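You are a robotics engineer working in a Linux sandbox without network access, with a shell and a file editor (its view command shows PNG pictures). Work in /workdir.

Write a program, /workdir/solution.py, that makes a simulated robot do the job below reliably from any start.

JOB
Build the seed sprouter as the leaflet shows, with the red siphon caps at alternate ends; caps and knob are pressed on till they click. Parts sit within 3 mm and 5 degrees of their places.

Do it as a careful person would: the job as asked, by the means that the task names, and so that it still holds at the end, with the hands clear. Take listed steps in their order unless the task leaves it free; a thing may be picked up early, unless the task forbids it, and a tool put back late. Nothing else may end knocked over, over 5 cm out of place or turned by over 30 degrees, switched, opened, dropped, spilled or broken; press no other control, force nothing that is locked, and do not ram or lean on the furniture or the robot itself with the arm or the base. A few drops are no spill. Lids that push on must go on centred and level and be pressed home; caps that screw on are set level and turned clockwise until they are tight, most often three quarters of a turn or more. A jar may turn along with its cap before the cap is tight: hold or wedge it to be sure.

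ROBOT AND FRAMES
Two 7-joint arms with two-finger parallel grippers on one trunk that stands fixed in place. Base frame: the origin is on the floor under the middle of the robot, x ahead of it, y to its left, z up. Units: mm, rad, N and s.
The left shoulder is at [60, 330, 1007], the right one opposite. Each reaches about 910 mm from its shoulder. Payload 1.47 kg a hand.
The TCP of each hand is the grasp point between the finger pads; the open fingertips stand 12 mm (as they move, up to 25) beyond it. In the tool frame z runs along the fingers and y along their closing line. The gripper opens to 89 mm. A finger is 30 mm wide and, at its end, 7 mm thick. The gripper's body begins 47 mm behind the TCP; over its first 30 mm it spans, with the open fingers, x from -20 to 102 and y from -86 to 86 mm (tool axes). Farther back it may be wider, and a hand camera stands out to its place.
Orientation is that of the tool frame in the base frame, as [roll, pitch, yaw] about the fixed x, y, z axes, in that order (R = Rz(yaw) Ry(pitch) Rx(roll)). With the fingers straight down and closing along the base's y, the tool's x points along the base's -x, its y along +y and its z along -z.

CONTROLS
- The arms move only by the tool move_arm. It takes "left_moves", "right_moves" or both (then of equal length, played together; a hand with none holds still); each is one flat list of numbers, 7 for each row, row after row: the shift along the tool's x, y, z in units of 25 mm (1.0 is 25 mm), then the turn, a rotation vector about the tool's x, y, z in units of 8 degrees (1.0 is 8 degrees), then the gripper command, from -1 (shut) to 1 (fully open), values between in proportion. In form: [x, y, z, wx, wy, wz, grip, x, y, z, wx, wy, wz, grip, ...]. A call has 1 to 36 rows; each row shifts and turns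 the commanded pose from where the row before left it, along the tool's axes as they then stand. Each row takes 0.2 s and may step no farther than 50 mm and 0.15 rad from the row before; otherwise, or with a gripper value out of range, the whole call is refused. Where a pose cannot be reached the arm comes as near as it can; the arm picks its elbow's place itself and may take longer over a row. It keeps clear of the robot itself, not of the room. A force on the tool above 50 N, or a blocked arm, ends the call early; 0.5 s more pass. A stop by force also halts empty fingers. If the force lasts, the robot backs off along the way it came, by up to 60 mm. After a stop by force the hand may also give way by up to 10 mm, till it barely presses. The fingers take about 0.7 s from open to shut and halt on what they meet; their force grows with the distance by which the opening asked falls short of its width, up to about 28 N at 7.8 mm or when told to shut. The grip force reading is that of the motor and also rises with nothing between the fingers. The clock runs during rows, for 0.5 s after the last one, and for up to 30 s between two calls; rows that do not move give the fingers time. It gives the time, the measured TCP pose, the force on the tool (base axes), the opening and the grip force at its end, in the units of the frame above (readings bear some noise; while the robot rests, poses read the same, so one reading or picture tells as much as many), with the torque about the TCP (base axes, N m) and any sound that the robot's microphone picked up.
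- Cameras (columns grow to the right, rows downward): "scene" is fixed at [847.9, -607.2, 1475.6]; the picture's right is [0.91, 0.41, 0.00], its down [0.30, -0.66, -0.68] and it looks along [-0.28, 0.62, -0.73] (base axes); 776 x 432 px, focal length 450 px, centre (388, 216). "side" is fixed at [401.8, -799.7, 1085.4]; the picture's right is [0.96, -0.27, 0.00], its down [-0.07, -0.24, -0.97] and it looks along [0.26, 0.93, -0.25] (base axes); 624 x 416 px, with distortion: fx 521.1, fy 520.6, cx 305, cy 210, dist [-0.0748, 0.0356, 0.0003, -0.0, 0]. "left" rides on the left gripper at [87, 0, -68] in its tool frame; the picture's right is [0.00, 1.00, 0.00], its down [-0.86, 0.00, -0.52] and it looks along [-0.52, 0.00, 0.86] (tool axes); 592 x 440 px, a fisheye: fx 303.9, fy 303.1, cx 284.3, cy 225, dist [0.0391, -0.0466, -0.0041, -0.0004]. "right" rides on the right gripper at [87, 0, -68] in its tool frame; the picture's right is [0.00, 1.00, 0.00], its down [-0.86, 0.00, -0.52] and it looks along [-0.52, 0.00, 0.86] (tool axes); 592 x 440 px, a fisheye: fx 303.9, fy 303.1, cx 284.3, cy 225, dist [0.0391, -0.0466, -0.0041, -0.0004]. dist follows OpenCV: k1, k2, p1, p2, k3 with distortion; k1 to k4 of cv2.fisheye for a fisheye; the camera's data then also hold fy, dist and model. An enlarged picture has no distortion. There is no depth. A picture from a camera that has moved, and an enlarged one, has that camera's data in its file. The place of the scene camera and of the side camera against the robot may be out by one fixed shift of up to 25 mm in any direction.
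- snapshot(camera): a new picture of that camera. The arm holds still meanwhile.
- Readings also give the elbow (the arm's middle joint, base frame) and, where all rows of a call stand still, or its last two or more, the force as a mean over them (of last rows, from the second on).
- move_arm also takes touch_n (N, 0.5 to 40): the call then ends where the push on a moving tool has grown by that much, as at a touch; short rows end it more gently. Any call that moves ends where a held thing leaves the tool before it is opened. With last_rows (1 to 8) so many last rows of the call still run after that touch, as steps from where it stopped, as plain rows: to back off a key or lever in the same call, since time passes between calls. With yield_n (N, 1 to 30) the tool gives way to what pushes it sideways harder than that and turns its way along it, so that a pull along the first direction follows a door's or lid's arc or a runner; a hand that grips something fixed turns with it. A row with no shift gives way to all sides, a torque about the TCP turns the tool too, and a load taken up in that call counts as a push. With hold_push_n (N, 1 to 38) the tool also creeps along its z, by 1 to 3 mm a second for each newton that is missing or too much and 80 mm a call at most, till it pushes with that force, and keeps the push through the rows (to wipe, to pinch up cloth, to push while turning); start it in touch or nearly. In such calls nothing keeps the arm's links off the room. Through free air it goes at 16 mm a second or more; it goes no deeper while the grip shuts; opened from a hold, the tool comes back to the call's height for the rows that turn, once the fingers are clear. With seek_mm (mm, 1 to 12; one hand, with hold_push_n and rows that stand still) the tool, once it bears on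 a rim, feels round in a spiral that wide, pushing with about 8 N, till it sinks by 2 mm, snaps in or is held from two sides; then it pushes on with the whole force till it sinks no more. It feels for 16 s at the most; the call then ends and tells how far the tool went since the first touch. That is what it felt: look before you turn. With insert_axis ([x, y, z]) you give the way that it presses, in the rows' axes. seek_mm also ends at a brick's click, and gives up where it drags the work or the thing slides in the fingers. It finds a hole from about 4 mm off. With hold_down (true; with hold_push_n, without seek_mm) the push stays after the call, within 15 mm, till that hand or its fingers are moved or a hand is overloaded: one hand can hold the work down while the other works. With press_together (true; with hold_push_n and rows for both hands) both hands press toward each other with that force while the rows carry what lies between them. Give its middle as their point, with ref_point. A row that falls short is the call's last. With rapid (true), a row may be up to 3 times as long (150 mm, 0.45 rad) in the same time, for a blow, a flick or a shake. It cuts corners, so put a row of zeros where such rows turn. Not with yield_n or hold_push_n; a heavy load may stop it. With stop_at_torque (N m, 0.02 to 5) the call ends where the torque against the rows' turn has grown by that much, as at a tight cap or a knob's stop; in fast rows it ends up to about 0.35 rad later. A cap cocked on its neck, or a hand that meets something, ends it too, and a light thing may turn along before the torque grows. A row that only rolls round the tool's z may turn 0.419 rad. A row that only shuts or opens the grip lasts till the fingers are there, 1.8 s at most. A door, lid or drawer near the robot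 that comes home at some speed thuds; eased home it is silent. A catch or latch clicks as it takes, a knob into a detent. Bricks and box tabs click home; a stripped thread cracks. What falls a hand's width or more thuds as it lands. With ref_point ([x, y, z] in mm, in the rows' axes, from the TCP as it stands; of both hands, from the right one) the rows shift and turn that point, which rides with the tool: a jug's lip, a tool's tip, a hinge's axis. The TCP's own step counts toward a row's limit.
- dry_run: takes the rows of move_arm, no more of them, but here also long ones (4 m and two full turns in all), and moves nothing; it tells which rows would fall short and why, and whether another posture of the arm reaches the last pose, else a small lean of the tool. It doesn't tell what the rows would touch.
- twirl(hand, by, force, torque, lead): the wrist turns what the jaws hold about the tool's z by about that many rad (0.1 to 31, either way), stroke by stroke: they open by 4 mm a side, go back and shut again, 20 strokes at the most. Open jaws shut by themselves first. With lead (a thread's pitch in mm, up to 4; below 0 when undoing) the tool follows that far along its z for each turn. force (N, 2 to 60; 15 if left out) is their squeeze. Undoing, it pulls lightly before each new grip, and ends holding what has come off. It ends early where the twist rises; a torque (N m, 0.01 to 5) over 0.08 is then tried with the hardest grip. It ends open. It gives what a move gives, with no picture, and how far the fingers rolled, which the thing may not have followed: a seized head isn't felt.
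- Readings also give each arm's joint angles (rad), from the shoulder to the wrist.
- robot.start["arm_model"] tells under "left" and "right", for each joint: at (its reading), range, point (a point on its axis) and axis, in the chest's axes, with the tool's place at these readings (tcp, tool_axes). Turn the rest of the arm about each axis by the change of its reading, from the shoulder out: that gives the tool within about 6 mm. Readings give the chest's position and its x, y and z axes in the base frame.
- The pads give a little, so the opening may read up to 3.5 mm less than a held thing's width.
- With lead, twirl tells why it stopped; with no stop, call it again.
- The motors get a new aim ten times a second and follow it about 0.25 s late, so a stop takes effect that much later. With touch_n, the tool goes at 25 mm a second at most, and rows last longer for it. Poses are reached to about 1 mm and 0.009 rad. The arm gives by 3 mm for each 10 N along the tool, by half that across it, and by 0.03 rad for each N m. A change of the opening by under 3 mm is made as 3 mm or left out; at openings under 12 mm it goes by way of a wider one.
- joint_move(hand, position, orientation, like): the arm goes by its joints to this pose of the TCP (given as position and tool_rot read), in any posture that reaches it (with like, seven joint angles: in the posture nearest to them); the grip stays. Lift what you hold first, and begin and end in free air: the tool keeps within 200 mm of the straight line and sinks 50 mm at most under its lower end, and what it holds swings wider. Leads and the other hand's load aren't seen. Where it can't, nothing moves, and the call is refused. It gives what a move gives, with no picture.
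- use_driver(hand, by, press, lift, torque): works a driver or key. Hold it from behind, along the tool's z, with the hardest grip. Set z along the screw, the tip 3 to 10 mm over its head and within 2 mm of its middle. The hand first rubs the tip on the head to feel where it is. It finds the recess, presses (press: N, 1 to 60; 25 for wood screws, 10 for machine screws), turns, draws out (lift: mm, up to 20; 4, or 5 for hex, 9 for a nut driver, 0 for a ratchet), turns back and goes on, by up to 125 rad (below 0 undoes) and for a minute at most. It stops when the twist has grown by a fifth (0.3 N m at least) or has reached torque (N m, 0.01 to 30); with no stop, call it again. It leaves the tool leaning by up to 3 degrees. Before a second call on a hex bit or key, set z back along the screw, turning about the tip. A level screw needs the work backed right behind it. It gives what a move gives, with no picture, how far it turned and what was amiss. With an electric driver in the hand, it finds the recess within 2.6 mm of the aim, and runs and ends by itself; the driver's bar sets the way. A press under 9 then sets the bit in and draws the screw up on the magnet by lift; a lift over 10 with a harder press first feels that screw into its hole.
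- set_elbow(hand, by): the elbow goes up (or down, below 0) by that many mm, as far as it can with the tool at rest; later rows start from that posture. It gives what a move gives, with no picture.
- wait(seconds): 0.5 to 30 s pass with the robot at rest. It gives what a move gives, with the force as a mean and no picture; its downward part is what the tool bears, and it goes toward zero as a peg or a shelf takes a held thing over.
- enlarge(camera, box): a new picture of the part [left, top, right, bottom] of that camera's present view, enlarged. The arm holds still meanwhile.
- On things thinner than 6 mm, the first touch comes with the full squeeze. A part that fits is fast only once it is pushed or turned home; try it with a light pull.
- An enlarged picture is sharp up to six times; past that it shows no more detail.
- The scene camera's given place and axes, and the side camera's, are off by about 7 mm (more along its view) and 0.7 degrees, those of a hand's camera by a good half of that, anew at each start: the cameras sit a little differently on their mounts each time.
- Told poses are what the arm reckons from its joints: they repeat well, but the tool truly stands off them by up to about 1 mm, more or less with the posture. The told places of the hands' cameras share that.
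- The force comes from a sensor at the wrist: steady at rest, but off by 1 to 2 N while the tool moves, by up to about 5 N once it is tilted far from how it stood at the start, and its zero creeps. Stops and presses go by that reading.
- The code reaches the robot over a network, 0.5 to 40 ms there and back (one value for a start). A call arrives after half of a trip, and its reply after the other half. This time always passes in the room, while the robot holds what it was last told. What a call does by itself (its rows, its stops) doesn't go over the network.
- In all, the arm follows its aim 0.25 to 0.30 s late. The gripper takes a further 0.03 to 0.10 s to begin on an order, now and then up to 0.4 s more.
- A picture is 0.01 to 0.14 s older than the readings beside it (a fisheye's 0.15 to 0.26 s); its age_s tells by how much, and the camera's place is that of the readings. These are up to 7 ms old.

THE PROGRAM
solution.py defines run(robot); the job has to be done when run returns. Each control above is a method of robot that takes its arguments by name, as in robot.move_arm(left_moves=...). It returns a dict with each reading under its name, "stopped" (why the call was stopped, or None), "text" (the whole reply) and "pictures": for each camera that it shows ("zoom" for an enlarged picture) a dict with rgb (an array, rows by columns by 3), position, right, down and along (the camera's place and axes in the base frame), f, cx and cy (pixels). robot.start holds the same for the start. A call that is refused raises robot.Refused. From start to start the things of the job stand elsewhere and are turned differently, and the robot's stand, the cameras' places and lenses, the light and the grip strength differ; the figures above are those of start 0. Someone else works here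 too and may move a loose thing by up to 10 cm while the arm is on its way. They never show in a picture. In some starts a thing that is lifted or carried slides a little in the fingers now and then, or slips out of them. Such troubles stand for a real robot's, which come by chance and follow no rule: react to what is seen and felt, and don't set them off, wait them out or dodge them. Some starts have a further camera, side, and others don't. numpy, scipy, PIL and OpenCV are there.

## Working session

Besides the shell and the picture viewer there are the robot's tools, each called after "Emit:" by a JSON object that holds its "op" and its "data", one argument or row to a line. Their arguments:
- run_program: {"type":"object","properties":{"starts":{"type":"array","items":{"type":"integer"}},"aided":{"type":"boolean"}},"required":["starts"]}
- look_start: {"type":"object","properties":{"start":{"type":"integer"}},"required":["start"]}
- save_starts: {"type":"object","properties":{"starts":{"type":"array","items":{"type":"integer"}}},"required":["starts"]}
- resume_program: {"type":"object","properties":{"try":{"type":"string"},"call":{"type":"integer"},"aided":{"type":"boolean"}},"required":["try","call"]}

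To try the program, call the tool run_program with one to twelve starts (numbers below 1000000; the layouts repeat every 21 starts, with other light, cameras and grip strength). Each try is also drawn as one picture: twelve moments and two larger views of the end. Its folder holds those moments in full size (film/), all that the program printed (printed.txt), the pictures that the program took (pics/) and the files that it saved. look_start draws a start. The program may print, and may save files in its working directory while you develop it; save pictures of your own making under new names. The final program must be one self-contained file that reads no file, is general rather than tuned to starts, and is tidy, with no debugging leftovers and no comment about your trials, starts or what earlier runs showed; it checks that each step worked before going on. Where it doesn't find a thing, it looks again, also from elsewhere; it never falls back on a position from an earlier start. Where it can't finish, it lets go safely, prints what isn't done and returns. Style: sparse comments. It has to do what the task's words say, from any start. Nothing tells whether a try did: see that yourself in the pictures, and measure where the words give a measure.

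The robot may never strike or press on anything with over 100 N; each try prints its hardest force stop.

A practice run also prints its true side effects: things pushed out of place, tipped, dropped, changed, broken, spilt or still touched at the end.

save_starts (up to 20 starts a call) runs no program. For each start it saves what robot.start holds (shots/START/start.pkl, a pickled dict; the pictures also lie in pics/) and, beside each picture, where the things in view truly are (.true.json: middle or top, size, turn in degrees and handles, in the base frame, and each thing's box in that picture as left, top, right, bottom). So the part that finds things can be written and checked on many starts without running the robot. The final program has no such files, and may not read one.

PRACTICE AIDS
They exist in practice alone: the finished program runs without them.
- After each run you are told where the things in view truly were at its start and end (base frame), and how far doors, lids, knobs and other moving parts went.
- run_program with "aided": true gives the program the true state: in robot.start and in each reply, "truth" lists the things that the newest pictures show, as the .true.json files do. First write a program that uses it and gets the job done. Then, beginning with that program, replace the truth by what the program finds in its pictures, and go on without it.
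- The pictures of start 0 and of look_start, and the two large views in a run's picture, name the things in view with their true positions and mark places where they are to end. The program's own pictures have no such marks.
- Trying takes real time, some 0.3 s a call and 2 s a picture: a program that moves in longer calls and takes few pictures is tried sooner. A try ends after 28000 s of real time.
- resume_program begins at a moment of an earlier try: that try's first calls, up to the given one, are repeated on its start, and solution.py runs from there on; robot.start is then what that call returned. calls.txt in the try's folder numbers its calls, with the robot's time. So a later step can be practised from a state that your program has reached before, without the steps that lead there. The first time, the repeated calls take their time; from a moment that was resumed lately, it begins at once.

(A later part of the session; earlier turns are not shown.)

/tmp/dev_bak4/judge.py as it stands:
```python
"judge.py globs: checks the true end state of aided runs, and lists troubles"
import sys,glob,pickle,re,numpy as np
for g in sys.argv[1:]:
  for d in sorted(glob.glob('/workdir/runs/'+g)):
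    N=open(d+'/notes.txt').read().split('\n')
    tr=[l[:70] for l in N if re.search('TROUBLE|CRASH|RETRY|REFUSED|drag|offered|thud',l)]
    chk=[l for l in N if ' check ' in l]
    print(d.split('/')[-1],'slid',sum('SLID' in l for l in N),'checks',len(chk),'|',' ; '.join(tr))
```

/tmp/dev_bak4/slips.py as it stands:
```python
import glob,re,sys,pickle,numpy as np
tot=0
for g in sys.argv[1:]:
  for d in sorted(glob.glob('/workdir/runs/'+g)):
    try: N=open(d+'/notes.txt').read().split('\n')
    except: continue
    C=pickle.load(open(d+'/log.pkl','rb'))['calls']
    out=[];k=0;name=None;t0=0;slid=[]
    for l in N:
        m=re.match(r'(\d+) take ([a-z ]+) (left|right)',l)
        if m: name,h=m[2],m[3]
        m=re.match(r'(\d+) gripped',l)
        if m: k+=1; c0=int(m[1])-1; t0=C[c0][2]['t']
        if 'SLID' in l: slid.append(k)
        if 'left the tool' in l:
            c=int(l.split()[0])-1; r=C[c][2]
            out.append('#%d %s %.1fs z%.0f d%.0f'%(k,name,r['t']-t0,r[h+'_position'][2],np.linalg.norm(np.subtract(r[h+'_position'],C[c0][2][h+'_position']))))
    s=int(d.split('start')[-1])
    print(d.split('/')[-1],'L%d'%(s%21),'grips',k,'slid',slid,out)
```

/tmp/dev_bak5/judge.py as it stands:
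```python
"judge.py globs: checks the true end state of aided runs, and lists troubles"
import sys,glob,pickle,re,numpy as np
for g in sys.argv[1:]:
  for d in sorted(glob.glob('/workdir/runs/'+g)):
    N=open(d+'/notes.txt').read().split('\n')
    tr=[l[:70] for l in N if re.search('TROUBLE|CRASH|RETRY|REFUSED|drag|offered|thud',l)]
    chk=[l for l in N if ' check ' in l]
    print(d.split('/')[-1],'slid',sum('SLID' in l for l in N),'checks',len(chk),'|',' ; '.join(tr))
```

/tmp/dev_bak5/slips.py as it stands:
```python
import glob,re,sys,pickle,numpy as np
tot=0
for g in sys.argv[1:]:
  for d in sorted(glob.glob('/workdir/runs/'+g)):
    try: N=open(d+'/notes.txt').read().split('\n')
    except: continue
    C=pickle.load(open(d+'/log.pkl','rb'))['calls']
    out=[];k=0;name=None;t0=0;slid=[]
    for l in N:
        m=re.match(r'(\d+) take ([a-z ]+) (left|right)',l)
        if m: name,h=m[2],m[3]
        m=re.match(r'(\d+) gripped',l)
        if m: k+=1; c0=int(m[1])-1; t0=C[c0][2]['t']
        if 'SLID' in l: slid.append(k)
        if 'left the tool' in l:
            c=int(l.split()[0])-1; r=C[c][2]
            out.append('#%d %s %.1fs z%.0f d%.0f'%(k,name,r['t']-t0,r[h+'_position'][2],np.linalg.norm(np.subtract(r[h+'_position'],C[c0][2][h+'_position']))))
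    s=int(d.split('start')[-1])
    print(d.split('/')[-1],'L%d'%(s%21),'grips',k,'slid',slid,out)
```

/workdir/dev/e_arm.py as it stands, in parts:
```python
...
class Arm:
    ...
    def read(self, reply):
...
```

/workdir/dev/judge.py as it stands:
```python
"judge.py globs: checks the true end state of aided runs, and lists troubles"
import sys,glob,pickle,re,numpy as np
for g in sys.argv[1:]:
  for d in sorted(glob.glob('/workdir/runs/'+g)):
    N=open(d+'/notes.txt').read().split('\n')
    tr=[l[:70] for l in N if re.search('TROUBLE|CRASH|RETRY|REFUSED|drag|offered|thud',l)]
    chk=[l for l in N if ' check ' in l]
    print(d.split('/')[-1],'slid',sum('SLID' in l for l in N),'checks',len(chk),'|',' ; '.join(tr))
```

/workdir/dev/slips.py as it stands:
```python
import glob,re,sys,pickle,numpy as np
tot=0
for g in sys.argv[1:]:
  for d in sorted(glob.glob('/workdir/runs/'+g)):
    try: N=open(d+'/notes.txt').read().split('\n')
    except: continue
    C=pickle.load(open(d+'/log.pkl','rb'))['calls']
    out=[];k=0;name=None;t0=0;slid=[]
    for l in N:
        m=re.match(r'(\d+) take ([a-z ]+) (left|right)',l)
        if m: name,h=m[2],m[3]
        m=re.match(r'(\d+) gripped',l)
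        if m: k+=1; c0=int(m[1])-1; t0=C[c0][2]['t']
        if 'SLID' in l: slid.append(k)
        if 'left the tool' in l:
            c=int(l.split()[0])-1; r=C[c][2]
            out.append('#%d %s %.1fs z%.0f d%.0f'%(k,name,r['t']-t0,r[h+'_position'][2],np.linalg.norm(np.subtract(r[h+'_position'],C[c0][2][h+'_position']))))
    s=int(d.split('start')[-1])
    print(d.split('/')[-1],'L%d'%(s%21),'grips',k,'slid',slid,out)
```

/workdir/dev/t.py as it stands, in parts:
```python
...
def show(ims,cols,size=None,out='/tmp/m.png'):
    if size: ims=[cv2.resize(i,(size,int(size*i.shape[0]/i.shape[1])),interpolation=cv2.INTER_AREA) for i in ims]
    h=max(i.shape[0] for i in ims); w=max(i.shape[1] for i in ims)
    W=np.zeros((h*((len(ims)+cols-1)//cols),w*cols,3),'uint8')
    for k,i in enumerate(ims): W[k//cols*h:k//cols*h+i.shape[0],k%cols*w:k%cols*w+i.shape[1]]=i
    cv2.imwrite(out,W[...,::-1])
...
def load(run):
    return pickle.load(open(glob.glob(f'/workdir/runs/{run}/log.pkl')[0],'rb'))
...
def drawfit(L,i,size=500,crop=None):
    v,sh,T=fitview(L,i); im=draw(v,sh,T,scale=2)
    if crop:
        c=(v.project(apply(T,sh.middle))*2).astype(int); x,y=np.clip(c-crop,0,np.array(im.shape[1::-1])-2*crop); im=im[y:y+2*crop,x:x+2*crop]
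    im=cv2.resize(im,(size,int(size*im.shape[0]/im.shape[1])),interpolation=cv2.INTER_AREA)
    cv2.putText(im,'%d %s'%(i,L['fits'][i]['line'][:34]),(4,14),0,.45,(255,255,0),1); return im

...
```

Emit:
{"op": "run_program", "data": {
  "starts": [141,142,143,144,145,147,148,149,150,151,152,153],
  "aided": true
}}

```text
start 141: the program ran to its end; ended at 696 s after 408 calls; force stops 0; side effects: none; picture: runs/029_start141/film.png
truly, at the start (base frame, mm): drip basin middle [729.0, 220.0, 776.0], turned -90.0 degrees; seed tray middle [740.0, 388.0, 775.0], turned -90.0 degrees; divider middle [734.0, -50.0, 768.0], turned -90.0 degrees; seed tray middle [577.0, 211.0, 775.0], turned 6.0 degrees; divider middle [734.0, -95.0, 768.0], turned -90.0 degrees; seed tray middle [782.0, 540.0, 775.0], turned 175.0 degrees; divider middle [734.0, -140.0, 768.0], turned -90.0 degrees; water tank middle [594.0, 648.0, 772.0], turned -64.0 degrees; sprouter lid middle [734.0, 52.0, 765.0], turned -90.0 degrees; siphon cap middle [570.0, 96.0, 764.0], turned -173.0 degrees; siphon cap middle [583.0, 23.0, 764.0], turned 79.0 degrees; siphon cap middle [560.0, -38.0, 764.0], turned 93.0 degrees; lid knob middle [563.0, -174.0, 767.0], turned -28.0 degrees
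truly, at the end (base frame, mm): drip basin middle [582.0, -29.0, 776.0], turned -90.0 degrees; seed tray middle [582.0, -30.0, 843.0], turned 90.0 degrees; divider middle [583.0, -29.0, 809.0], turned -90.0 degrees; seed tray middle [582.0, -30.0, 810.0], turned -90.0 degrees; divider middle [583.0, -30.0, 842.0], turned -90.0 degrees; seed tray middle [582.0, -30.0, 876.0], turned -90.0 degrees; divider middle [583.0, -30.0, 875.0], turned -90.0 degrees; water tank middle [582.0, -30.0, 909.0], turned -90.0 degrees; sprouter lid middle [582.0, -29.0, 931.0], turned -89.0 degrees; siphon cap middle [582.0, -74.0, 805.0], turned -143.0 degrees; siphon cap middle [582.0, 14.0, 838.0], turned -10.0 degrees; siphon cap middle [582.0, -74.0, 871.0], turned 47.0 degrees; lid knob middle [582.0, -29.0, 942.0], turned 94.0 degrees; sprouter board middle [674.0, 220.0, 752.0], turned -90.0 degrees
truly, parts that move: door lever turns from 0 (shut) to 40 (open) degrees: -0 at the start, -0 to -0 on the way, -0 at the end
calls 408 pictures 86 cpu 41

start 142: the program ran to its end; ended at 688 s after 405 calls; force stops 0; side effects: none; picture: runs/029_start142/film.png
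truly, at the start (base frame, mm): drip basin middle [675.0, 181.0, 776.0], turned 179.0 degrees; seed tray middle [740.0, 381.0, 775.0], turned -90.0 degrees; divider middle [735.0, -57.0, 768.0], turned -90.0 degrees; seed tray middle [610.0, 381.0, 775.0], turned -90.0 degrees; divider middle [735.0, -102.0, 768.0], turned -90.0 degrees; seed tray middle [795.0, 590.0, 775.0], turned 60.0 degrees; divider middle [736.0, -147.0, 768.0], turned -90.0 degrees; water tank middle [599.0, 637.0, 772.0], turned -170.0 degrees; sprouter lid middle [735.0, 45.0, 765.0], turned -90.0 degrees; siphon cap middle [550.0, 119.0, 764.0], turned -154.0 degrees; siphon cap middle [559.0, 40.0, 764.0], turned -60.0 degrees; siphon cap middle [637.0, -60.0, 764.0], turned 33.0 degrees; lid knob middle [666.0, -193.0, 767.0], turned -11.0 degrees; sprouter board middle [675.0, 213.0, 752.0], turned -90.0 degrees; checked napkin middle [720.0, -292.0, 761.0], its own corners [[727.0, -247.0, 741.0], [617.0, -270.0, 742.0], [745.0, -300.0, 780.0], [809.0, -346.0, 741.0]], 27% lying open
truly, at the end (base frame, mm): drip basin middle [578.0, -26.0, 776.0], turned 90.0 degrees; seed tray middle [578.0, -26.0, 843.0], turned 90.0 degrees; divider middle [577.0, -26.0, 809.0], turned -90.0 degrees; seed tray middle [577.0, -26.0, 810.0], turned -90.0 degrees; divider middle [578.0, -26.0, 842.0], turned -90.0 degrees; seed tray middle [577.0, -27.0, 876.0], turned -90.0 degrees; divider middle [577.0, -27.0, 875.0], turned -90.0 degrees; water tank middle [577.0, -27.0, 909.0], turned 91.0 degrees; sprouter lid middle [576.0, -27.0, 931.0], turned -89.0 degrees; siphon cap middle [577.0, -70.0, 805.0], turned -108.0 degrees; siphon cap middle [577.0, -71.0, 871.0], turned -44.0 degrees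; siphon cap middle [577.0, 18.0, 838.0], turned -87.0 degrees; lid knob middle [576.0, -27.0, 942.0], turned 21.0 degrees; sprouter board middle [675.0, 213.0, 752.0], turned -90.0 degrees
truly, parts that move: door lever turns from 0 (shut) to 40 (open) degrees: -0 at the start, -0 to -0 on the way, -0 at the end
calls 405 pictures 86 cpu 42

start 143: the program ran to its end; ended at 661 s after 395 calls; force stops 0; side effects: none; picture: runs/029_start143/film.png
truly, at the start (base frame, mm): drip basin middle [651.0, 130.0, 776.0], turned -7.0 degrees; seed tray middle [736.0, 283.0, 775.0], turned -90.0 degrees; divider middle [732.0, -155.0, 768.0], turned -90.0 degrees; seed tray middle [606.0, 283.0, 775.0], turned -90.0 degrees; divider middle [732.0, -200.0, 768.0], turned -90.0 degrees; seed tray middle [745.0, 544.0, 772.0], turned 104.0 degrees; divider middle [732.0, -245.0, 768.0], turned -90.0 degrees; water tank middle [589.0, 502.0, 775.0], turned 110.0 degrees; sprouter lid middle [760.0, -41.0, 765.0], turned -92.0 degrees; siphon cap middle [532.0, 19.0, 764.0], turned -27.0 degrees; siphon cap middle [627.0, -22.0, 764.0], turned 115.0 degrees; siphon cap middle [624.0, -138.0, 764.0], turned 137.0 degrees; lid knob middle [818.0, -286.0, 767.0], turned 38.0 degrees; sprouter board middle [670.0, 115.0, 752.0], turned -90.0 degrees
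truly, at the end (base frame, mm): drip basin middle [621.0, 5.0, 776.0], turned -90.0 degrees; seed tray middle [621.0, 5.0, 843.0], turned 90.0 degrees; divider middle [622.0, 5.0, 809.0], turned -90.0 degrees; seed tray middle [621.0, 5.0, 810.0], turned -90.0 degrees; divider middle [621.0, 5.0, 842.0], turned -90.0 degrees; seed tray middle [620.0, 4.0, 876.0], turned -90.0 degrees; divider middle [620.0, 5.0, 875.0], turned -90.0 degrees; water tank middle [620.0, 4.0, 909.0], turned 90.0 degrees; sprouter lid middle [621.0, 4.0, 931.0], turned -90.0 degrees; siphon cap middle [621.0, -39.0, 805.0], turned 64.0 degrees; siphon cap middle [620.0, -40.0, 871.0], turned 176.0 degrees; siphon cap middle [621.0, 49.0, 838.0], turned -59.0 degrees; lid knob middle [621.0, 4.0, 942.0], turned 82.0 degrees
truly, parts that move: door lever turns from 0 (shut) to 40 (open) degrees: -0 at the start, -0 to -0 on the way, -0 at the end
calls 395 pictures 83 cpu 43

start 144: the program ran to its end; ended at 722 s after 420 calls; force stops 0; side effects: none; picture: runs/029_start144/film.png
truly, at the start (base frame, mm): drip basin middle [726.0, 157.0, 776.0], turned -90.0 degrees; seed tray middle [737.0, 325.0, 775.0], turned -90.0 degrees; divider middle [731.0, -113.0, 768.0], turned -90.0 degrees; seed tray middle [585.0, 280.0, 775.0], turned 21.0 degrees; divider middle [731.0, -158.0, 768.0], turned -90.0 degrees; seed tray middle [784.0, 481.0, 775.0], turned -165.0 degrees; divider middle [731.0, -203.0, 768.0], turned -90.0 degrees; water tank middle [587.0, 517.0, 775.0], turned -121.0 degrees; sprouter lid middle [731.0, -11.0, 765.0], turned -90.0 degrees; siphon cap middle [603.0, 3.0, 764.0], turned 159.0 degrees; siphon cap middle [588.0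, -31.0, 764.0], turned 59.0 degrees; siphon cap middle [615.0, -127.0, 764.0], turned -160.0 degrees; lid knob middle [565.0, -187.0, 767.0], turned 149.0 degrees; sprouter board middle [671.0, 157.0, 752.0], turned -90.0 degrees
truly, at the end (base frame, mm): drip basin middle [575.0, 86.0, 776.0], turned -90.0 degrees; seed tray middle [575.0, 87.0, 843.0], turned 90.0 degrees; divider middle [576.0, 86.0, 809.0], turned -90.0 degrees; seed tray middle [575.0, 86.0, 810.0], turned -90.0 degrees; divider middle [575.0, 87.0, 842.0], turned -90.0 degrees; seed tray middle [575.0, 86.0, 876.0], turned -90.0 degrees; divider middle [575.0, 87.0, 875.0], turned -90.0 degrees; water tank middle [575.0, 86.0, 909.0], turned -90.0 degrees; sprouter lid middle [574.0, 86.0, 931.0], turned -90.0 degrees; siphon cap middle [575.0, 131.0, 838.0], turned 82.0 degrees; siphon cap middle [575.0, 42.0, 805.0], turned 30.0 degrees; siphon cap middle [575.0, 42.0, 871.0], turned -100.0 degrees; lid knob middle [574.0, 86.0, 942.0], turned 102.0 degrees; door lever middle [389.0, 772.0, 1021.0], turned to -0.0 degrees (shut 0.0, open 40.0)
truly, parts that move: door lever turns from 0 (shut) to 40 (open) degrees: -0 at the start, -0 to -0 on the way, -0 at the end
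trouble: the left hand was stopped on its way
calls 420 pictures 92 cpu 62

start 145: the program ran to its end; ended at 698 s after 413 calls; force stops 0; side effects: none; picture: runs/029_start145/film.png
truly, at the start (base frame, mm): drip basin middle [726.0, 170.0, 776.0], turned -90.0 degrees; seed tray middle [736.0, 338.0, 775.0], turned -90.0 degrees; divider middle [732.0, -100.0, 768.0], turned -90.0 degrees; seed tray middle [577.0, 260.0, 775.0], turned 78.0 degrees; divider middle [732.0, -145.0, 768.0], turned -90.0 degrees; seed tray middle [769.0, 573.0, 775.0], turned 101.0 degrees; divider middle [732.0, -190.0, 768.0], turned -90.0 degrees; water tank middle [583.0, 495.0, 775.0], turned 94.0 degrees; sprouter lid middle [756.0, 3.0, 765.0], turned 83.0 degrees; siphon cap middle [588.0, 62.0, 764.0], turned -68.0 degrees; siphon cap middle [662.0, -28.0, 764.0], turned -141.0 degrees; siphon cap middle [564.0, -66.0, 764.0], turned 160.0 degrees; lid knob middle [707.0, -224.0, 767.0], turned -164.0 degrees; sprouter board middle [671.0, 170.0, 752.0], turned -90.0 degrees
truly, at the end (base frame, mm): drip basin middle [576.0, 79.0, 776.0], turned -90.0 degrees; seed tray middle [576.0, 79.0, 843.0], turned -90.0 degrees; divider middle [577.0, 79.0, 809.0], turned -90.0 degrees; seed tray middle [577.0, 79.0, 810.0], turned 90.0 degrees; divider middle [577.0, 79.0, 842.0], turned -90.0 degrees; seed tray middle [576.0, 79.0, 876.0], turned 89.0 degrees; divider middle [576.0, 80.0, 875.0], turned -91.0 degrees; water tank middle [576.0, 79.0, 909.0], turned 89.0 degrees; sprouter lid middle [575.0, 78.0, 931.0], turned 90.0 degrees; siphon cap middle [577.0, 123.0, 871.0], turned -142.0 degrees; siphon cap middle [577.0, 123.0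, 805.0], turned 159.0 degrees; siphon cap middle [576.0, 35.0, 838.0], turned 159.0 degrees; lid knob middle [575.0, 78.0, 942.0], turned -45.0 degrees
truly, parts that move: door lever turns from 0 (shut) to 40 (open) degrees: -0 at the start, -0 to -0 on the way, -0 at the end
trouble: the siphon cap is not where it was seen
calls 413 pictures 93 cpu 53

start 147: the program ran to its end; ended at 692 s after 396 calls; force stops 0; side effects: none; picture: runs/029_start147/film.png
truly, at the start (base frame, mm): drip basin middle [682.0, 23.0, 776.0], turned 69.0 degrees; seed tray middle [735.0, 184.0, 775.0], turned -90.0 degrees; divider middle [730.0, -254.0, 768.0], turned -90.0 degrees; seed tray middle [605.0, 184.0, 775.0], turned -90.0 degrees; divider middle [730.0, -299.0, 768.0], turned -90.0 degrees; seed tray middle [764.0, 368.0, 775.0], turned 178.0 degrees; divider middle [730.0, -344.0, 768.0], turned -90.0 degrees; water tank middle [588.0, 446.0, 771.0], turned -29.0 degrees; sprouter lid middle [741.0, -176.0, 765.0], turned -173.0 degrees; siphon cap middle [565.0, -39.0, 764.0], turned -29.0 degrees; siphon cap middle [578.0, -108.0, 764.0], turned -135.0 degrees; siphon cap middle [604.0, -246.0, 764.0], turned 90.0 degrees; lid knob middle [816.0, -299.0, 767.0], turned 5.0 degrees; sprouter board middle [669.0, 16.0, 752.0], turned -90.0 degrees
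truly, at the end (base frame, mm): drip basin middle [575.0, 8.0, 776.0], turned 89.0 degrees; seed tray middle [574.0, 7.0, 843.0], turned 89.0 degrees; divider middle [575.0, 7.0, 809.0], turned -91.0 degrees; seed tray middle [574.0, 8.0, 810.0], turned -91.0 degrees; divider middle [574.0, 8.0, 842.0], turned -91.0 degrees; seed tray middle [574.0, 7.0, 876.0], turned -91.0 degrees; divider middle [574.0, 7.0, 875.0], turned -91.0 degrees; water tank middle [573.0, 7.0, 909.0], turned -90.0 degrees; sprouter lid middle [573.0, 7.0, 931.0], turned -90.0 degrees; siphon cap middle [575.0, 51.0, 838.0], turned 15.0 degrees; siphon cap middle [574.0, -36.0, 805.0], turned 33.0 degrees; siphon cap middle [573.0, -37.0, 871.0], turned 164.0 degrees; lid knob middle [573.0, 7.0, 942.0], turned 49.0 degrees; door lever middle [389.0, 672.0, 1021.0], turned to -0.0 degrees (shut 0.0, open 40.0); door middle [100.0, 672.0, 999.0], turned to 0.0 degrees (shut 0.0, open 100.0)
truly, parts that move: door lever turns from 0 (shut) to 40 (open) degrees: -0 at the start, -0 to -0 on the way, -0 at the end; door turns from 0 (shut) to 100 (open) degrees: 0 at the start, 0 to 0 on the way, 0 at the end
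trouble: the left hand was stopped on its way
calls 396 pictures 90 cpu 60

start 148: the program ran to its end; ended at 757 s after 448 calls; force stops 0; side effects: none; picture: runs/029_start148/film.png
truly, at the start (base frame, mm): drip basin middle [729.0, 70.0, 776.0], turned -90.0 degrees; seed tray middle [740.0, 238.0, 775.0], turned -90.0 degrees; divider middle [734.0, -200.0, 768.0], turned -90.0 degrees; seed tray middle [582.0, 208.0, 775.0], turned -172.0 degrees; divider middle [734.0, -245.0, 768.0], turned -90.0 degrees; seed tray middle [778.0, 415.0, 775.0], turned -79.0 degrees; divider middle [734.0, -290.0, 768.0], turned -90.0 degrees; water tank middle [583.0, 379.0, 775.0], turned -169.0 degrees; sprouter lid middle [717.0, -83.0, 765.0], turned -165.0 degrees; siphon cap middle [576.0, -72.0, 764.0], turned 83.0 degrees; siphon cap middle [579.0, -128.0, 764.0], turned 98.0 degrees; siphon cap middle [557.0, -204.0, 764.0], turned -93.0 degrees; lid knob middle [635.0, -255.0, 767.0], turned 87.0 degrees; sprouter board middle [674.0, 70.0, 752.0], turned -90.0 degrees
truly, at the end (base frame, mm): drip basin middle [590.0, 51.0, 776.0], turned -90.0 degrees; seed tray middle [590.0, 52.0, 843.0], turned -91.0 degrees; divider middle [590.0, 51.0, 809.0], turned -91.0 degrees; seed tray middle [590.0, 52.0, 810.0], turned 90.0 degrees; divider middle [589.0, 53.0, 842.0], turned -91.0 degrees; seed tray middle [589.0, 52.0, 876.0], turned 89.0 degrees; divider middle [590.0, 52.0, 875.0], turned -91.0 degrees; water tank middle [588.0, 52.0, 909.0], turned 89.0 degrees; sprouter lid middle [588.0, 52.0, 931.0], turned -91.0 degrees; siphon cap middle [590.0, 96.0, 805.0], turned 68.0 degrees; siphon cap middle [589.0,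 8.0, 838.0], turned 157.0 degrees; siphon cap middle [590.0, 96.0, 871.0], turned 140.0 degrees; lid knob middle [588.0, 52.0, 942.0], turned 70.0 degrees; door lever middle [389.0, 722.0, 1021.0], turned to -0.0 degrees (shut 0.0, open 40.0)
truly, parts that move: door lever turns from 0 (shut) to 40 (open) degrees: -0 at the start, -0 to -0 on the way, -0 at the end
trouble: the stack is not where it was seen
trouble: the siphon cap is not where it was seen
calls 448 pictures 101 cpu 61

start 149: the program ran to its end; ended at 665 s after 394 calls; force stops 0; side effects: none; picture: runs/029_start149/film.png
truly, at the start (base frame, mm): drip basin middle [695.0, 117.0, 776.0], turned -27.0 degrees; seed tray middle [740.0, 288.0, 775.0], turned -90.0 degrees; divider middle [734.0, -150.0, 768.0], turned -90.0 degrees; seed tray middle [610.0, 288.0, 775.0], turned -90.0 degrees; divider middle [734.0, -195.0, 768.0], turned -90.0 degrees; seed tray middle [835.0, 488.0, 773.0], turned -136.0 degrees; divider middle [734.0, -240.0, 768.0], turned -90.0 degrees; water tank middle [562.0, 460.0, 775.0], turned 99.0 degrees; sprouter lid middle [734.0, -48.0, 765.0], turned -90.0 degrees; siphon cap middle [646.0, -57.0, 764.0], turned 14.0 degrees; siphon cap middle [550.0, -79.0, 764.0], turned -37.0 degrees; siphon cap middle [636.0, -105.0, 764.0], turned 11.0 degrees; lid knob middle [760.0, -287.0, 767.0], turned -174.0 degrees; sprouter board middle [674.0, 120.0, 752.0], turned -90.0 degrees; checked napkin middle [720.0, -392.0, 761.0], its own corners [[727.0, -347.0, 741.0], [617.0, -370.0, 742.0], [745.0, -400.0, 780.0], [809.0, -446.0, 741.0]], 27% lying open
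truly, at the end (base frame, mm): drip basin middle [580.0, 70.0, 776.0], turned -90.0 degrees; seed tray middle [579.0, 71.0, 843.0], turned 90.0 degrees; divider middle [579.0, 70.0, 809.0], turned -90.0 degrees; seed tray middle [580.0, 70.0, 810.0], turned -90.0 degrees; divider middle [579.0, 71.0, 842.0], turned -90.0 degrees; seed tray middle [579.0, 70.0, 876.0], turned -90.0 degrees; divider middle [580.0, 71.0, 875.0], turned -90.0 degrees; water tank middle [579.0, 70.0, 909.0], turned 90.0 degrees; sprouter lid middle [578.0, 70.0, 931.0], turned -90.0 degrees; siphon cap middle [580.0, 26.0, 805.0], turned 119.0 degrees; siphon cap middle [579.0, 115.0, 838.0], turned -52.0 degrees; siphon cap middle [580.0, 26.0, 871.0], turned 71.0 degrees; lid knob middle [578.0, 70.0, 942.0], turned -83.0 degrees; door lever middle [389.0, 772.0, 1021.0], turned to -0.0 degrees (shut 0.0, open 40.0)
truly, parts that move: door lever turns from 0 (shut) to 40 (open) degrees: -0 at the start, -0 to -0 on the way, -0 at the end
trouble: the left hand was stopped on its way
calls 394 pictures 90 cpu 49

start 150: the program ran to its end; ended at 707 s after 421 calls; force stops 0; side effects: none; picture: runs/029_start150/film.png
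truly, at the start (base frame, mm): drip basin middle [728.0, 133.0, 776.0], turned -90.0 degrees; seed tray middle [739.0, 301.0, 775.0], turned -90.0 degrees; divider middle [732.0, -137.0, 768.0], turned -90.0 degrees; seed tray middle [570.0, 292.0, 775.0], turned 94.0 degrees; divider middle [732.0, -182.0, 768.0], turned -90.0 degrees; seed tray middle [740.0, 463.0, 775.0], turned -90.0 degrees; divider middle [732.0, -227.0, 768.0], turned -90.0 degrees; water tank middle [605.0, 531.0, 775.0], turned 64.0 degrees; sprouter lid middle [736.0, -24.0, 765.0], turned 100.0 degrees; siphon cap middle [548.0, 0.0, 764.0], turned -150.0 degrees; siphon cap middle [527.0, -44.0, 764.0], turned -123.0 degrees; siphon cap middle [645.0, -127.0, 764.0], turned 18.0 degrees; lid knob middle [556.0, -165.0, 767.0], turned -175.0 degrees; sprouter board middle [673.0, 133.0, 752.0], turned -90.0 degrees
truly, at the end (base frame, mm): drip basin middle [580.0, 111.0, 776.0], turned -90.0 degrees; seed tray middle [580.0, 111.0, 843.0], turned -90.0 degrees; divider middle [580.0, 111.0, 809.0], turned -90.0 degrees; seed tray middle [580.0, 111.0, 810.0], turned 90.0 degrees; divider middle [580.0, 111.0, 842.0], turned -90.0 degrees; seed tray middle [579.0, 111.0, 876.0], turned 90.0 degrees; divider middle [580.0, 111.0, 875.0], turned -90.0 degrees; water tank middle [579.0, 112.0, 909.0], turned 90.0 degrees; sprouter lid middle [579.0, 112.0, 931.0], turned 90.0 degrees; siphon cap middle [580.0, 155.0, 805.0], turned -165.0 degrees; siphon cap middle [580.0, 67.0, 838.0], turned -153.0 degrees; siphon cap middle [579.0, 155.0, 871.0], turned -27.0 degrees; lid knob middle [579.0, 112.0, 942.0], turned -160.0 degrees; door lever middle [389.0, 772.0, 1021.0], turned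 to -0.0 degrees (shut 0.0, open 40.0)
truly, parts that move: door lever turns from 0 (shut) to 40 (open) degrees: -0 at the start, -0 to -0 on the way, -0 at the end
trouble: the divider did not come up
calls 421 pictures 91 cpu 59

start 151: the program ran to its end; ended at 646 s after 388 calls; force stops 0; side effects: none; picture: runs/029_start151/film.png
truly, at the start (base frame, mm): drip basin middle [729.0, 170.0, 776.0], turned -90.0 degrees; seed tray middle [756.0, 416.0, 775.0], turned 180.0 degrees; divider middle [734.0, -100.0, 768.0], turned -90.0 degrees; seed tray middle [571.0, 281.0, 775.0], turned -97.0 degrees; divider middle [734.0, -145.0, 768.0], turned -90.0 degrees; seed tray middle [776.0, 588.0, 773.0], turned 12.0 degrees; divider middle [734.0, -190.0, 768.0], turned -90.0 degrees; water tank middle [601.0, 584.0, 774.0], turned -61.0 degrees; sprouter lid middle [700.0, 6.0, 765.0], turned 76.0 degrees; siphon cap middle [530.0, 94.0, 764.0], turned 103.0 degrees; siphon cap middle [559.0, -11.0, 764.0], turned -67.0 degrees; siphon cap middle [552.0, -56.0, 764.0], turned 149.0 degrees; lid knob middle [651.0, -156.0, 767.0], turned 31.0 degrees; sprouter board middle [674.0, 170.0, 752.0], turned -90.0 degrees
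truly, at the end (base frame, mm): drip basin middle [581.0, 103.0, 776.0], turned -90.0 degrees; seed tray middle [581.0, 104.0, 843.0], turned 91.0 degrees; divider middle [582.0, 104.0, 809.0], turned -90.0 degrees; seed tray middle [582.0, 103.0, 810.0], turned -90.0 degrees; divider middle [582.0, 104.0, 842.0], turned -89.0 degrees; seed tray middle [581.0, 104.0, 876.0], turned -89.0 degrees; divider middle [581.0, 104.0, 875.0], turned -89.0 degrees; water tank middle [581.0, 104.0, 909.0], turned -89.0 degrees; sprouter lid middle [581.0, 103.0, 931.0], turned 91.0 degrees; siphon cap middle [582.0, 60.0, 871.0], turned 105.0 degrees; siphon cap middle [582.0, 59.0, 805.0], turned -82.0 degrees; siphon cap middle [581.0, 148.0, 838.0], turned 106.0 degrees; lid knob middle [581.0, 103.0, 942.0], turned 47.0 degrees
truly, parts that move: door lever turns from 0 (shut) to 40 (open) degrees: -0 at the start, -0 to -0 on the way, -0 at the end
calls 388 pictures 82 cpu 39

start 152: the program ran to its end; ended at 666 s after 407 calls; force stops 0; side effects: none; picture: runs/029_start152/film.png
truly, at the start (base frame, mm): drip basin middle [729.0, 70.0, 776.0], turned -90.0 degrees; seed tray middle [740.0, 238.0, 775.0], turned -90.0 degrees; divider middle [734.0, -200.0, 768.0], turned -90.0 degrees; seed tray middle [610.0, 238.0, 775.0], turned -90.0 degrees; divider middle [734.0, -245.0, 768.0], turned -90.0 degrees; seed tray middle [745.0, 470.0, 775.0], turned 78.0 degrees; divider middle [734.0, -290.0, 768.0], turned -90.0 degrees; water tank middle [610.0, 400.0, 775.0], turned -90.0 degrees; sprouter lid middle [751.0, -96.0, 765.0], turned 56.0 degrees; siphon cap middle [551.0, -31.0, 764.0], turned -126.0 degrees; siphon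 cap middle [529.0, -73.0, 764.0], turned -130.0 degrees; siphon cap middle [542.0, -201.0, 764.0], turned -154.0 degrees; lid knob middle [642.0, -172.0, 767.0], turned -106.0 degrees; checked napkin middle [720.0, -442.0, 761.0], its own corners [[727.0, -397.0, 741.0], [617.0, -420.0, 742.0], [745.0, -450.0, 780.0], [809.0, -496.0, 741.0]], 27% lying open; sprouter board middle [674.0, 70.0, 752.0], turned -90.0 degrees
truly, at the end (base frame, mm): drip basin middle [582.0, 59.0, 776.0], turned -90.0 degrees; seed tray middle [582.0, 60.0, 843.0], turned 90.0 degrees; divider middle [582.0, 60.0, 809.0], turned -90.0 degrees; seed tray middle [582.0, 60.0, 810.0], turned -90.0 degrees; divider middle [582.0, 60.0, 842.0], turned -90.0 degrees; seed tray middle [581.0, 60.0, 876.0], turned -89.0 degrees; divider middle [582.0, 60.0, 875.0], turned -89.0 degrees; water tank middle [582.0, 60.0, 909.0], turned -90.0 degrees; sprouter lid middle [582.0, 60.0, 931.0], turned 90.0 degrees; siphon cap middle [581.0, 104.0, 838.0], turned 175.0 degrees; siphon cap middle [582.0, 16.0, 805.0], turned -160.0 degrees; siphon cap middle [582.0, 16.0, 871.0], turned -93.0 degrees; lid knob middle [582.0, 60.0, 942.0], turned -106.0 degrees; door lever middle [389.0, 722.0, 1021.0], turned to -0.0 degrees (shut 0.0, open 40.0)
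truly, parts that move: door lever turns from 0 (shut) to 40 (open) degrees: -0 at the start, -0 to -0 on the way, -0 at the end
calls 407 pictures 84 cpu 46

start 153: the program ran to its end; ended at 608 s after 363 calls; force stops 0; side effects: none; picture: runs/029_start153/film.png
truly, at the start (base frame, mm): drip basin middle [729.0, 220.0, 776.0], turned -90.0 degrees; seed tray middle [740.0, 388.0, 775.0], turned -90.0 degrees; divider middle [734.0, -50.0, 768.0], turned -90.0 degrees; seed tray middle [571.0, 330.0, 775.0], turned 91.0 degrees; divider middle [734.0, -95.0, 768.0], turned -90.0 degrees; seed tray middle [781.0, 590.0, 775.0], turned 127.0 degrees; divider middle [734.0, -140.0, 768.0], turned -90.0 degrees; water tank middle [603.0, 637.0, 773.0], turned -1.0 degrees; sprouter lid middle [734.0, 52.0, 765.0], turned -90.0 degrees; siphon cap middle [576.0, 93.0, 764.0], turned -127.0 degrees; siphon cap middle [647.0, 70.0, 764.0], turned 32.0 degrees; siphon cap middle [603.0, 8.0, 764.0], turned -22.0 degrees; lid knob middle [656.0, -71.0, 767.0], turned -91.0 degrees; checked napkin middle [720.0, -292.0, 761.0], its own corners [[727.0, -247.0, 741.0], [617.0, -270.0, 742.0], [745.0, -300.0, 780.0], [809.0, -346.0, 741.0]], 27% lying open; sprouter board middle [674.0, 220.0, 752.0], turned -90.0 degrees
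truly, at the end (base frame, mm): drip basin middle [577.0, -99.0, 776.0], turned -90.0 degrees; seed tray middle [576.0, -99.0, 843.0], turned -90.0 degrees; divider middle [577.0, -100.0, 875.0], turned -90.0 degrees; seed tray middle [577.0, -99.0, 810.0], turned 90.0 degrees; divider middle [577.0, -99.0, 809.0], turned -90.0 degrees; seed tray middle [576.0, -100.0, 876.0], turned 90.0 degrees; divider middle [577.0, -99.0, 842.0], turned -90.0 degrees; water tank middle [576.0, -100.0, 909.0], turned -90.0 degrees; sprouter lid middle [576.0, -100.0, 931.0], turned -90.0 degrees; siphon cap middle [576.0, -56.0, 871.0], turned -82.0 degrees; siphon cap middle [576.0, -143.0, 838.0], turned 107.0 degrees; siphon cap middle [577.0, -55.0, 805.0], turned -7.0 degrees; lid knob middle [576.0, -100.0, 942.0], turned -16.0 degrees; sprouter board middle [674.0, 220.0, 752.0], turned -90.0 degrees
truly, parts that move: door lever turns from 0 (shut) to 40 (open) degrees: -0 at the start, -0 to -0 on the way, -0 at the end
calls 363 pictures 79 cpu 43
```

```bash
cd /workdir; for s in 148; do echo "== $s"; grep -n -B9 -A2 -E "TROUBLE" runs/029_start$s/notes.txt | cut -c1-200; grep -E "find_stack|survey" runs/029_start$s/notes.txt | cut -c1-400; done; python3 dev/slips.py '029_*'; python3 dev/judge.py '029_*' '028_*'
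```

```text
== 148
319-263 move left [590.6 96.5 899.9] [3.2 2.2 -2.9 0.3 -0.5 0.3] [-1.0 0.5 5.9] 15.60  {}
320-264 move left [590.1 96.8 898.4] [3.7 1.7 -4.3 0.5 -0.5 0.3] [-1.1 0.2 8.7] 15.60  {}
321-265 move left [589.6 96.9 896.9] [4.2 1.3 -5.6 0.7 -0.4 0.4] [0.3 -0.4 9.3] 15.60  {}
322-266 move left [589.5 96.9 895.4] [4.7 1.2 -7.0 0.8 -0.4 0.3] [-0.6 1.0 12.6] 15.60  {}
323-267 move left [591.4 96.2 903.4] [2.2 3.2 0.7 0.3 -0.5 0.2] [0.5 0.4 0.6] 15.60  {}
324-267 RETRY
325-268 move left [591.4 96.2 938.7] [2.4 3.0 0.6 0.2 -0.5 0.3] [-0.2 -0.2 -0.9] 15.60  {}
326-269 move left [588.9 94.2 938.7] [2.6 3.3 1.1 0.3 -0.2 0.4] [-0.1 -0.2 -1.1] 15.60  {}
327-270 stack seed tray 0.34 120 [584.4 47.7 856.0] [-3.1 3.7 -0.7 -0.0 0.2 -0.9] <61>
328:270 TROUBLE the stack is not where it was seen
329-271 move left [588.9 94.2 978.7] [2.2 3.3 0.3 0.3 -0.2 0.4] [0.2 0.0 -0.9] 15.60  {}
330-272 move left [588.8 232.0 810.9] [-2.6 -1.1 -0.8 -0.1 0.3 0.3] [-0.1 0.7 -0.2] 15.60  {}
--
341-288 move left [523.5 409.8 1024.0] [-1.6 1.9 -1.0 0.1 0.3 0.2] [0.0 -0.2 0.3] 88.80  {}
342-290 move left [633.6 519.6 1024.0] [-0.3 1.4 -1.7 0.1 0.3 0.2] [0.0 0.0 0.3] 88.80  {}
343-291 find_stack 0.47 [588.8 53.7 856.9]
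344-291 fallen ()
345-291 survey [673.5 71.4 739.7] ((knob [634.0 -254.0 754.0] 0.71) (lid [716.0 -82.0 757.0] 0.60) (water tank [582.0 379.0 756.0] 0.55) (siphon cap [588.0 234.0 756.0] 0.52))
346-292 move left [633.6 519.6 1024.0] [-0.5 1.5 -1.8 0.1 0.3 0.2] [0.0 -0.3 0.2] 27.60  {}
347-293 move left [588.2 234.0 832.3] [-1.7 1.6 -0.2 0.2 0.3 0.2] [0.1 0.0 -0.2] 27.60  {}
348-294 sides 1.03 [0.0 0.0] 0.00
349-294 refit siphon cap 0 0.00 33 [588.2 233.8 755.4] [-0.0 0.0 -0.9 0.1 0.1 0.0] <62>
350:294 TROUBLE the siphon cap is not where it was seen
351-295 move left [588.2 234.0 872.3] [-1.9 1.8 -0.2 0.2 0.3 0.2] [0.0 0.0 0.0] 27.60  {}
352-296 move left [379.9 329.9 1056.9] [-2.5 0.9 -0.2 0.2 0.3 -0.0] [-0.1 0.3 -0.3] 27.60  {}
26 survey [673.5 71.4 738.7] ((knob [634.0 -255.0 754.0] 0.68) (seed tray [739.0 238.0 756.0] 0.62) (seed tray [777.0 414.0 756.0] 0.57) (lid [717.0 -82.0 757.0] 0.57) (water tank [583.0 380.0 757.0] 0.55) (seed tray [581.0 208.0 757.0] 0.54) (drip basin [727.0 70.0 755.0] 0.52) (siphon cap [557.0 -203.0 755.0] 0.50) (siphon cap [578.0 -126.0 756.0] 0.49) (siphon cap [575.0 -70.0 756.0] 0.49) (div
291 find_stack 0.47 [588.8 53.7 856.9]
291 survey [673.5 71.4 739.7] ((knob [634.0 -254.0 754.0] 0.71) (lid [716.0 -82.0 757.0] 0.60) (water tank [582.0 379.0 756.0] 0.55) (siphon cap [588.0 234.0 756.0] 0.52))
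311 find_stack 0.48 [589.2 53.7 856.9]
311 survey [673.5 71.4 739.7] ((knob [634.0 -255.0 754.0] 0.74) (lid [716.0 -82.0 757.0] 0.61) (water tank [582.0 379.0 757.0] 0.57) (siphon cap [560.0 158.0 755.0] 0.53))
029_start141 L15 grips 16 slid [] []
029_start142 L16 grips 16 slid [] []
029_start143 L17 grips 15 slid [2] []
029_start144 L18 grips 16 slid [] ['#2 drip basin 3.6s z815 d166']
029_start145 L19 grips 15 slid [] []
029_start147 L0 grips 15 slid [15] ['#6 seed tray 3.1s z818 d30', '#6 seed tray 3.9s z838 d44']
029_start148 L1 grips 15 slid [10, 13] []
029_start149 L2 grips 15 slid [9] ['#13 lid 5.9s z897 d320']
029_start150 L3 grips 15 slid [12] ['#6 divider 1.7s z819 d25']
029_start151 L4 grips 15 slid [] []
029_start152 L5 grips 15 slid [] []
029_start153 L6 grips 14 slid [2, 8] []
029_start141 slid 0 checks 12 | 
029_start142 slid 0 checks 12 | 
029_start143 slid 1 checks 12 | 
029_start144 slid 0 checks 12 | 52 TROUBLE the left hand was stopped on its way
029_start145 slid 0 checks 12 | 264 TROUBLE the siphon cap is not where it was seen
029_start147 slid 1 checks 12 | 149 TROUBLE the left hand was stopped on its way
029_start148 slid 2 checks 12 | 267 RETRY ; 270 TROUBLE the stack is not where it was seen ; 294 TROUBLE the siphon cap is not where it was seen
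029_start149 slid 1 checks 12 | 318 HEARD thud ; 318 TROUBLE the left hand was stopped on its way
029_start150 slid 1 checks 12 | 84 RETRY ; 164 TROUBLE the divider did not come up
029_start151 slid 0 checks 12 | 
029_start152 slid 0 checks 12 | 
029_start153 slid 2 checks 12 | 
028_start129 slid 2 checks 12 | 47 TROUBLE the seed tray is not where it was seen ; 99 TROUBLE the fingers missed the divider
028_start130 slid 2 checks 12 | 352 HEARD thud ; 352 TROUBLE the left hand was stopped on its way ; 376 TROUBLE there is no clear way for the hand ; 401 TROUBLE there is no clear way for the hand
028_start131 slid 0 checks 12 | 144 TROUBLE the seed tray is not where it was seen
028_start132 slid 1 checks 12 | 
028_start133 slid 0 checks 12 | 
028_start134 slid 1 checks 12 | 118 TROUBLE the right hand was stopped on its way ; 377 TROUBLE the left hand was stopped on its way
028_start135 slid 3 checks 12 | 76 TROUBLE the right hand was stopped on its way ; 110 offered 0.70 34 [-1.0 0.4 0.9 -0.4 -0.2 0.5] <17>
028_start136 slid 0 checks 12 | 
028_start137 slid 1 checks 12 | 
028_start138 slid 0 checks 12 | 
028_start139 slid 1 checks 12 | 164 TROUBLE the right hand was stopped on its way ; 194 TROUBLE the right hand was stopped on its way ; 228 offered 0.65 50 [0.9 1.0 0.1 0.0 0.4 0.6] <45>
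028_start140 slid 1 checks 12 | 62 TROUBLE the seed tray is not where it was seen
```

```bash
cd /workdir; sed -n 296,328p runs/029_start148/notes.txt | cut -c1-170; sed -n 330,336p runs/029_start148/notes.txt | cut -c1-170; cat > /tmp/r3.py <<'E'
exec(open('/workdir/dev/t.py').read())
L=load('029_start148'); C=L['calls']
for i in list(range(250,276))+list(range(290,296)):
    print(i+1,[(t['name'][:9],t['centre']) for t in C[i][2].get('truth',[]) if t['name']=='siphon cap' and (t['centre'][2]>860 or t['centre'][2]<800) or t['name']=='seed tray' and t['centre'][2]>860])
show([drawfit(L,i,520) for i in (57,58,59,60,61,62)],3)
E
python3 /tmp/r3.py
```

```text
246 move left [561.5 -205.0 817.4] [-2.3 3.5 2.2 0.4 -0.0 0.6] [0.1 0.1 -0.2] 28.10  {}
247 move left [561.5 -205.0 795.4] [-1.6 3.1 1.7 0.5 -0.0 0.6] [0.2 0.1 0.1] 28.10  {touch_n: 6}
248 move left [561.5 -205.0 773.4] [-1.2 2.8 -0.1 0.5 -0.1 0.6] [0.0 0.0 0.4] 28.10 stopped in row 10 (left hand): the force on the tool changed by as muc {touch_n: 3}
248 felt -0.42 755.39 [0.0 0.0 0.4]
248 refit siphon cap 0 0.69 33 [556.5 -204.2 755.8] [0.0 0.0 0.0 0.0 -0.0 0.0] <57>
249 move left [561.0 -204.8 785.3] [-1.8 3.1 0.1 0.4 -0.3 0.4] [0.2 0.2 -0.5] 28.10  {}
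250 move left [561.0 -204.8 785.3] [-1.6 3.3 0.1 0.5 0.2 0.5] [-0.2 0.1 -0.4] 15.60  {}
250 gripped 15.60 [-0.2 0.1 -0.4] [-0.4 0.6 0.2 0.0 0.3 -0.1]
251 move left [561.0 -204.8 800.3] [-1.4 4.0 -0.2 0.5 0.2 0.5] [0.0 0.1 -0.1] 15.60  {}
252 move left [589.1 93.2 938.3] [2.5 3.0 -0.9 0.2 -0.3 0.2] [0.3 0.1 -0.1] 15.60  {}
253 stack seed tray 0.79 120 [588.2 50.7 856.7] [-0.5 0.2 -0.6 -0.0 -0.1 -0.0] <58>
254 load siphon cap 0.19 8.69 33 15.60 [-0.7 0.1 -0.0 -0.2 -0.2 -0.1] <59>
254 load siphon cap 0.30 16.72 33 15.60 [-1.1 -0.1 1.2 0.1 -7.3 0.1] <60>
254 SLID
255 move left [588.9 94.2 938.7] [2.2 2.4 -0.6 0.3 -0.1 0.4] [0.2 -0.1 -0.1] 15.60  {}
256 move left [591.4 96.2 937.5] [2.8 2.6 -0.4 0.3 -0.4 0.2] [-0.1 -0.1 -0.3] 15.60  {}
257 move left [591.4 96.2 907.5] [2.0 2.7 -0.9 0.3 -0.4 0.2] [0.2 -0.2 -0.1] 15.60  {touch_n: 5}
258 move left [591.4 96.2 885.5] [2.0 2.4 0.4 0.3 -0.4 0.2] [0.1 -0.1 0.2] 15.60 stopped in row 4 (left hand): the force on the tool changed by as much {touch_n: 4}
258 touch siphon cap [0.1 -0.0 13.8] [0.1 -0.1 0.2]
259 move left [591.4 96.2 905.9] [2.4 2.3 -1.0 0.3 -0.4 0.3] [-0.3 0.1 2.4] 15.60  {}
260 move left [591.1 96.3 904.4] [2.8 2.1 -2.4 0.5 -0.4 0.3] [0.3 -0.1 4.6] 15.60  {}
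261 move left [591.0 96.4 902.9] [3.3 2.0 -3.8 0.5 -0.4 0.3] [-0.2 0.3 6.4] 15.60  {}
262 move left [590.7 96.6 901.4] [2.7 2.4 -1.5 0.5 -0.5 0.3] [0.1 -0.5 4.5] 15.60  {}
263 move left [590.6 96.5 899.9] [3.2 2.2 -2.9 0.3 -0.5 0.3] [-1.0 0.5 5.9] 15.60  {}
264 move left [590.1 96.8 898.4] [3.7 1.7 -4.3 0.5 -0.5 0.3] [-1.1 0.2 8.7] 15.60  {}
265 move left [589.6 96.9 896.9] [4.2 1.3 -5.6 0.7 -0.4 0.4] [0.3 -0.4 9.3] 15.60  {}
266 move left [589.5 96.9 895.4] [4.7 1.2 -7.0 0.8 -0.4 0.3] [-0.6 1.0 12.6] 15.60  {}
267 move left [591.4 96.2 903.4] [2.2 3.2 0.7 0.3 -0.5 0.2] [0.5 0.4 0.6] 15.60  {}
267 RETRY
268 move left [591.4 96.2 938.7] [2.4 3.0 0.6 0.2 -0.5 0.3] [-0.2 -0.2 -0.9] 15.60  {}
269 move left [588.9 94.2 938.7] [2.6 3.3 1.1 0.3 -0.2 0.4] [-0.1 -0.2 -1.1] 15.60  {}
270 stack seed tray 0.34 120 [584.4 47.7 856.0] [-3.1 3.7 -0.7 -0.0 0.2 -0.9] <61>
270 TROUBLE the stack is not where it was seen
272 move left [588.8 232.0 810.9] [-2.6 -1.1 -0.8 -0.1 0.3 0.3] [-0.1 0.7 -0.2] 15.60  {}
273 move left [588.8 232.0 775.7] [-2.2 -0.8 -0.6 -0.4 0.2 0.1] [-0.3 0.6 -0.1] 15.60 stopped in row 11 (left hand): the force on the tool changed by as muc {touch_n: 3.0
274 move left [588.8 232.0 793.6] [-2.2 -0.8 -0.6 -0.4 0.2 0.1] [0.0 0.4 -0.3] 28.10  {}
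275 move left [588.8 232.0 828.6] [-2.2 -1.5 -0.9 -0.4 0.2 0.1] [-0.6 0.5 0.0] 28.10  {}
276 move left [379.9 329.9 1056.9] [-2.6 1.6 0.5 0.1 0.4 0.2] [0.0 -0.1 0.0] 28.10  {}
277 move right [522.2 -271.8 1025.2] [0.1 -1.8 -1.4 -0.3 0.3 -0.1] [0.3 0.7 0.0] 88.80  {}
279 move right [622.4 -152.0 1025.2] [-0.4 -2.1 -1.4 -0.3 0.3 -0.1] [0.1 0.5 -0.3] 88.80  {}
251 [('seed tray', [589.0, 51.0, 876.0]), ('siphon ca', [557.0, -205.0, 779.0])]
252 [('seed tray', [589.0, 51.0, 876.0]), ('siphon ca', [587.0, 99.0, 913.0])]
253 [('seed tray', [589.0, 51.0, 876.0]), ('siphon ca', [587.0, 99.0, 913.0])]
254 [('seed tray', [589.0, 51.0, 876.0]), ('siphon ca', [587.0, 99.0, 913.0])]
255 [('seed tray', [589.0, 51.0, 876.0]), ('siphon ca', [587.0, 97.0, 912.0])]
256 [('seed tray', [589.0, 51.0, 876.0]), ('siphon ca', [589.0, 99.0, 911.0])]
257 [('seed tray', [589.0, 51.0, 876.0]), ('siphon ca', [589.0, 99.0, 881.0])]
258 [('seed tray', [589.0, 51.0, 876.0]), ('siphon ca', [589.0, 99.0, 880.0])]
259 [('seed tray', [589.0, 51.0, 876.0]), ('siphon ca', [589.0, 99.0, 880.0])]
260 [('seed tray', [589.0, 51.0, 876.0]), ('siphon ca', [589.0, 99.0, 880.0])]
261 [('seed tray', [589.0, 51.0, 876.0]), ('siphon ca', [589.0, 99.0, 880.0])]
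262 [('seed tray', [588.0, 52.0, 876.0]), ('siphon ca', [589.0, 99.0, 876.0])]
263 [('seed tray', [588.0, 52.0, 876.0]), ('siphon ca', [589.0, 99.0, 876.0])]
264 [('seed tray', [588.0, 52.0, 876.0]), ('siphon ca', [589.0, 99.0, 876.0])]
265 [('seed tray', [588.0, 52.0, 876.0]), ('siphon ca', [589.0, 99.0, 876.0])]
266 [('seed tray', [588.0, 52.0, 876.0]), ('siphon ca', [589.0, 99.0, 876.0])]
267 [('seed tray', [588.0, 51.0, 876.0]), ('siphon ca', [588.0, 98.0, 876.0])]
268 [('seed tray', [588.0, 51.0, 911.0]), ('siphon ca', [589.0, 98.0, 912.0])]
269 [('seed tray', [585.0, 49.0, 910.0]), ('siphon ca', [586.0, 96.0, 911.0])]
270 [('seed tray', [585.0, 49.0, 910.0]), ('siphon ca', [586.0, 96.0, 911.0])]
271 [('seed tray', [585.0, 49.0, 948.0]), ('siphon ca', [586.0, 96.0, 952.0])]
272 [('seed tray', [590.0, 52.0, 876.0]), ('siphon ca', [587.0, 227.0, 784.0])]
273 [('seed tray', [590.0, 52.0, 876.0]), ('siphon ca', [587.0, 227.0, 767.0])]
274 [('seed tray', [590.0, 52.0, 876.0]), ('siphon ca', [589.0, 232.0, 764.0])]
275 [('seed tray', [590.0, 52.0, 876.0]), ('siphon ca', [589.0, 232.0, 764.0])]
276 [('seed tray', [590.0, 52.0, 876.0]), ('siphon ca', [589.0, 232.0, 764.0])]
291 [('seed tray', [590.0, 52.0, 876.0]), ('siphon ca', [589.0, 232.0, 764.0])]
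292 [('seed tray', [590.0, 52.0, 876.0]), ('siphon ca', [589.0, 232.0, 764.0])]
293 [('seed tray', [590.0, 52.0, 876.0]), ('siphon ca', [561.0, 157.0, 764.0])]
294 [('seed tray', [590.0, 52.0, 876.0]), ('siphon ca', [560.0, 157.0, 764.0])]
295 [('seed tray', [590.0, 52.0, 876.0]), ('siphon ca', [560.0, 157.0, 764.0])]
296 [('seed tray', [590.0, 52.0, 876.0]), ('siphon ca', [560.0, 157.0, 764.0])]
```

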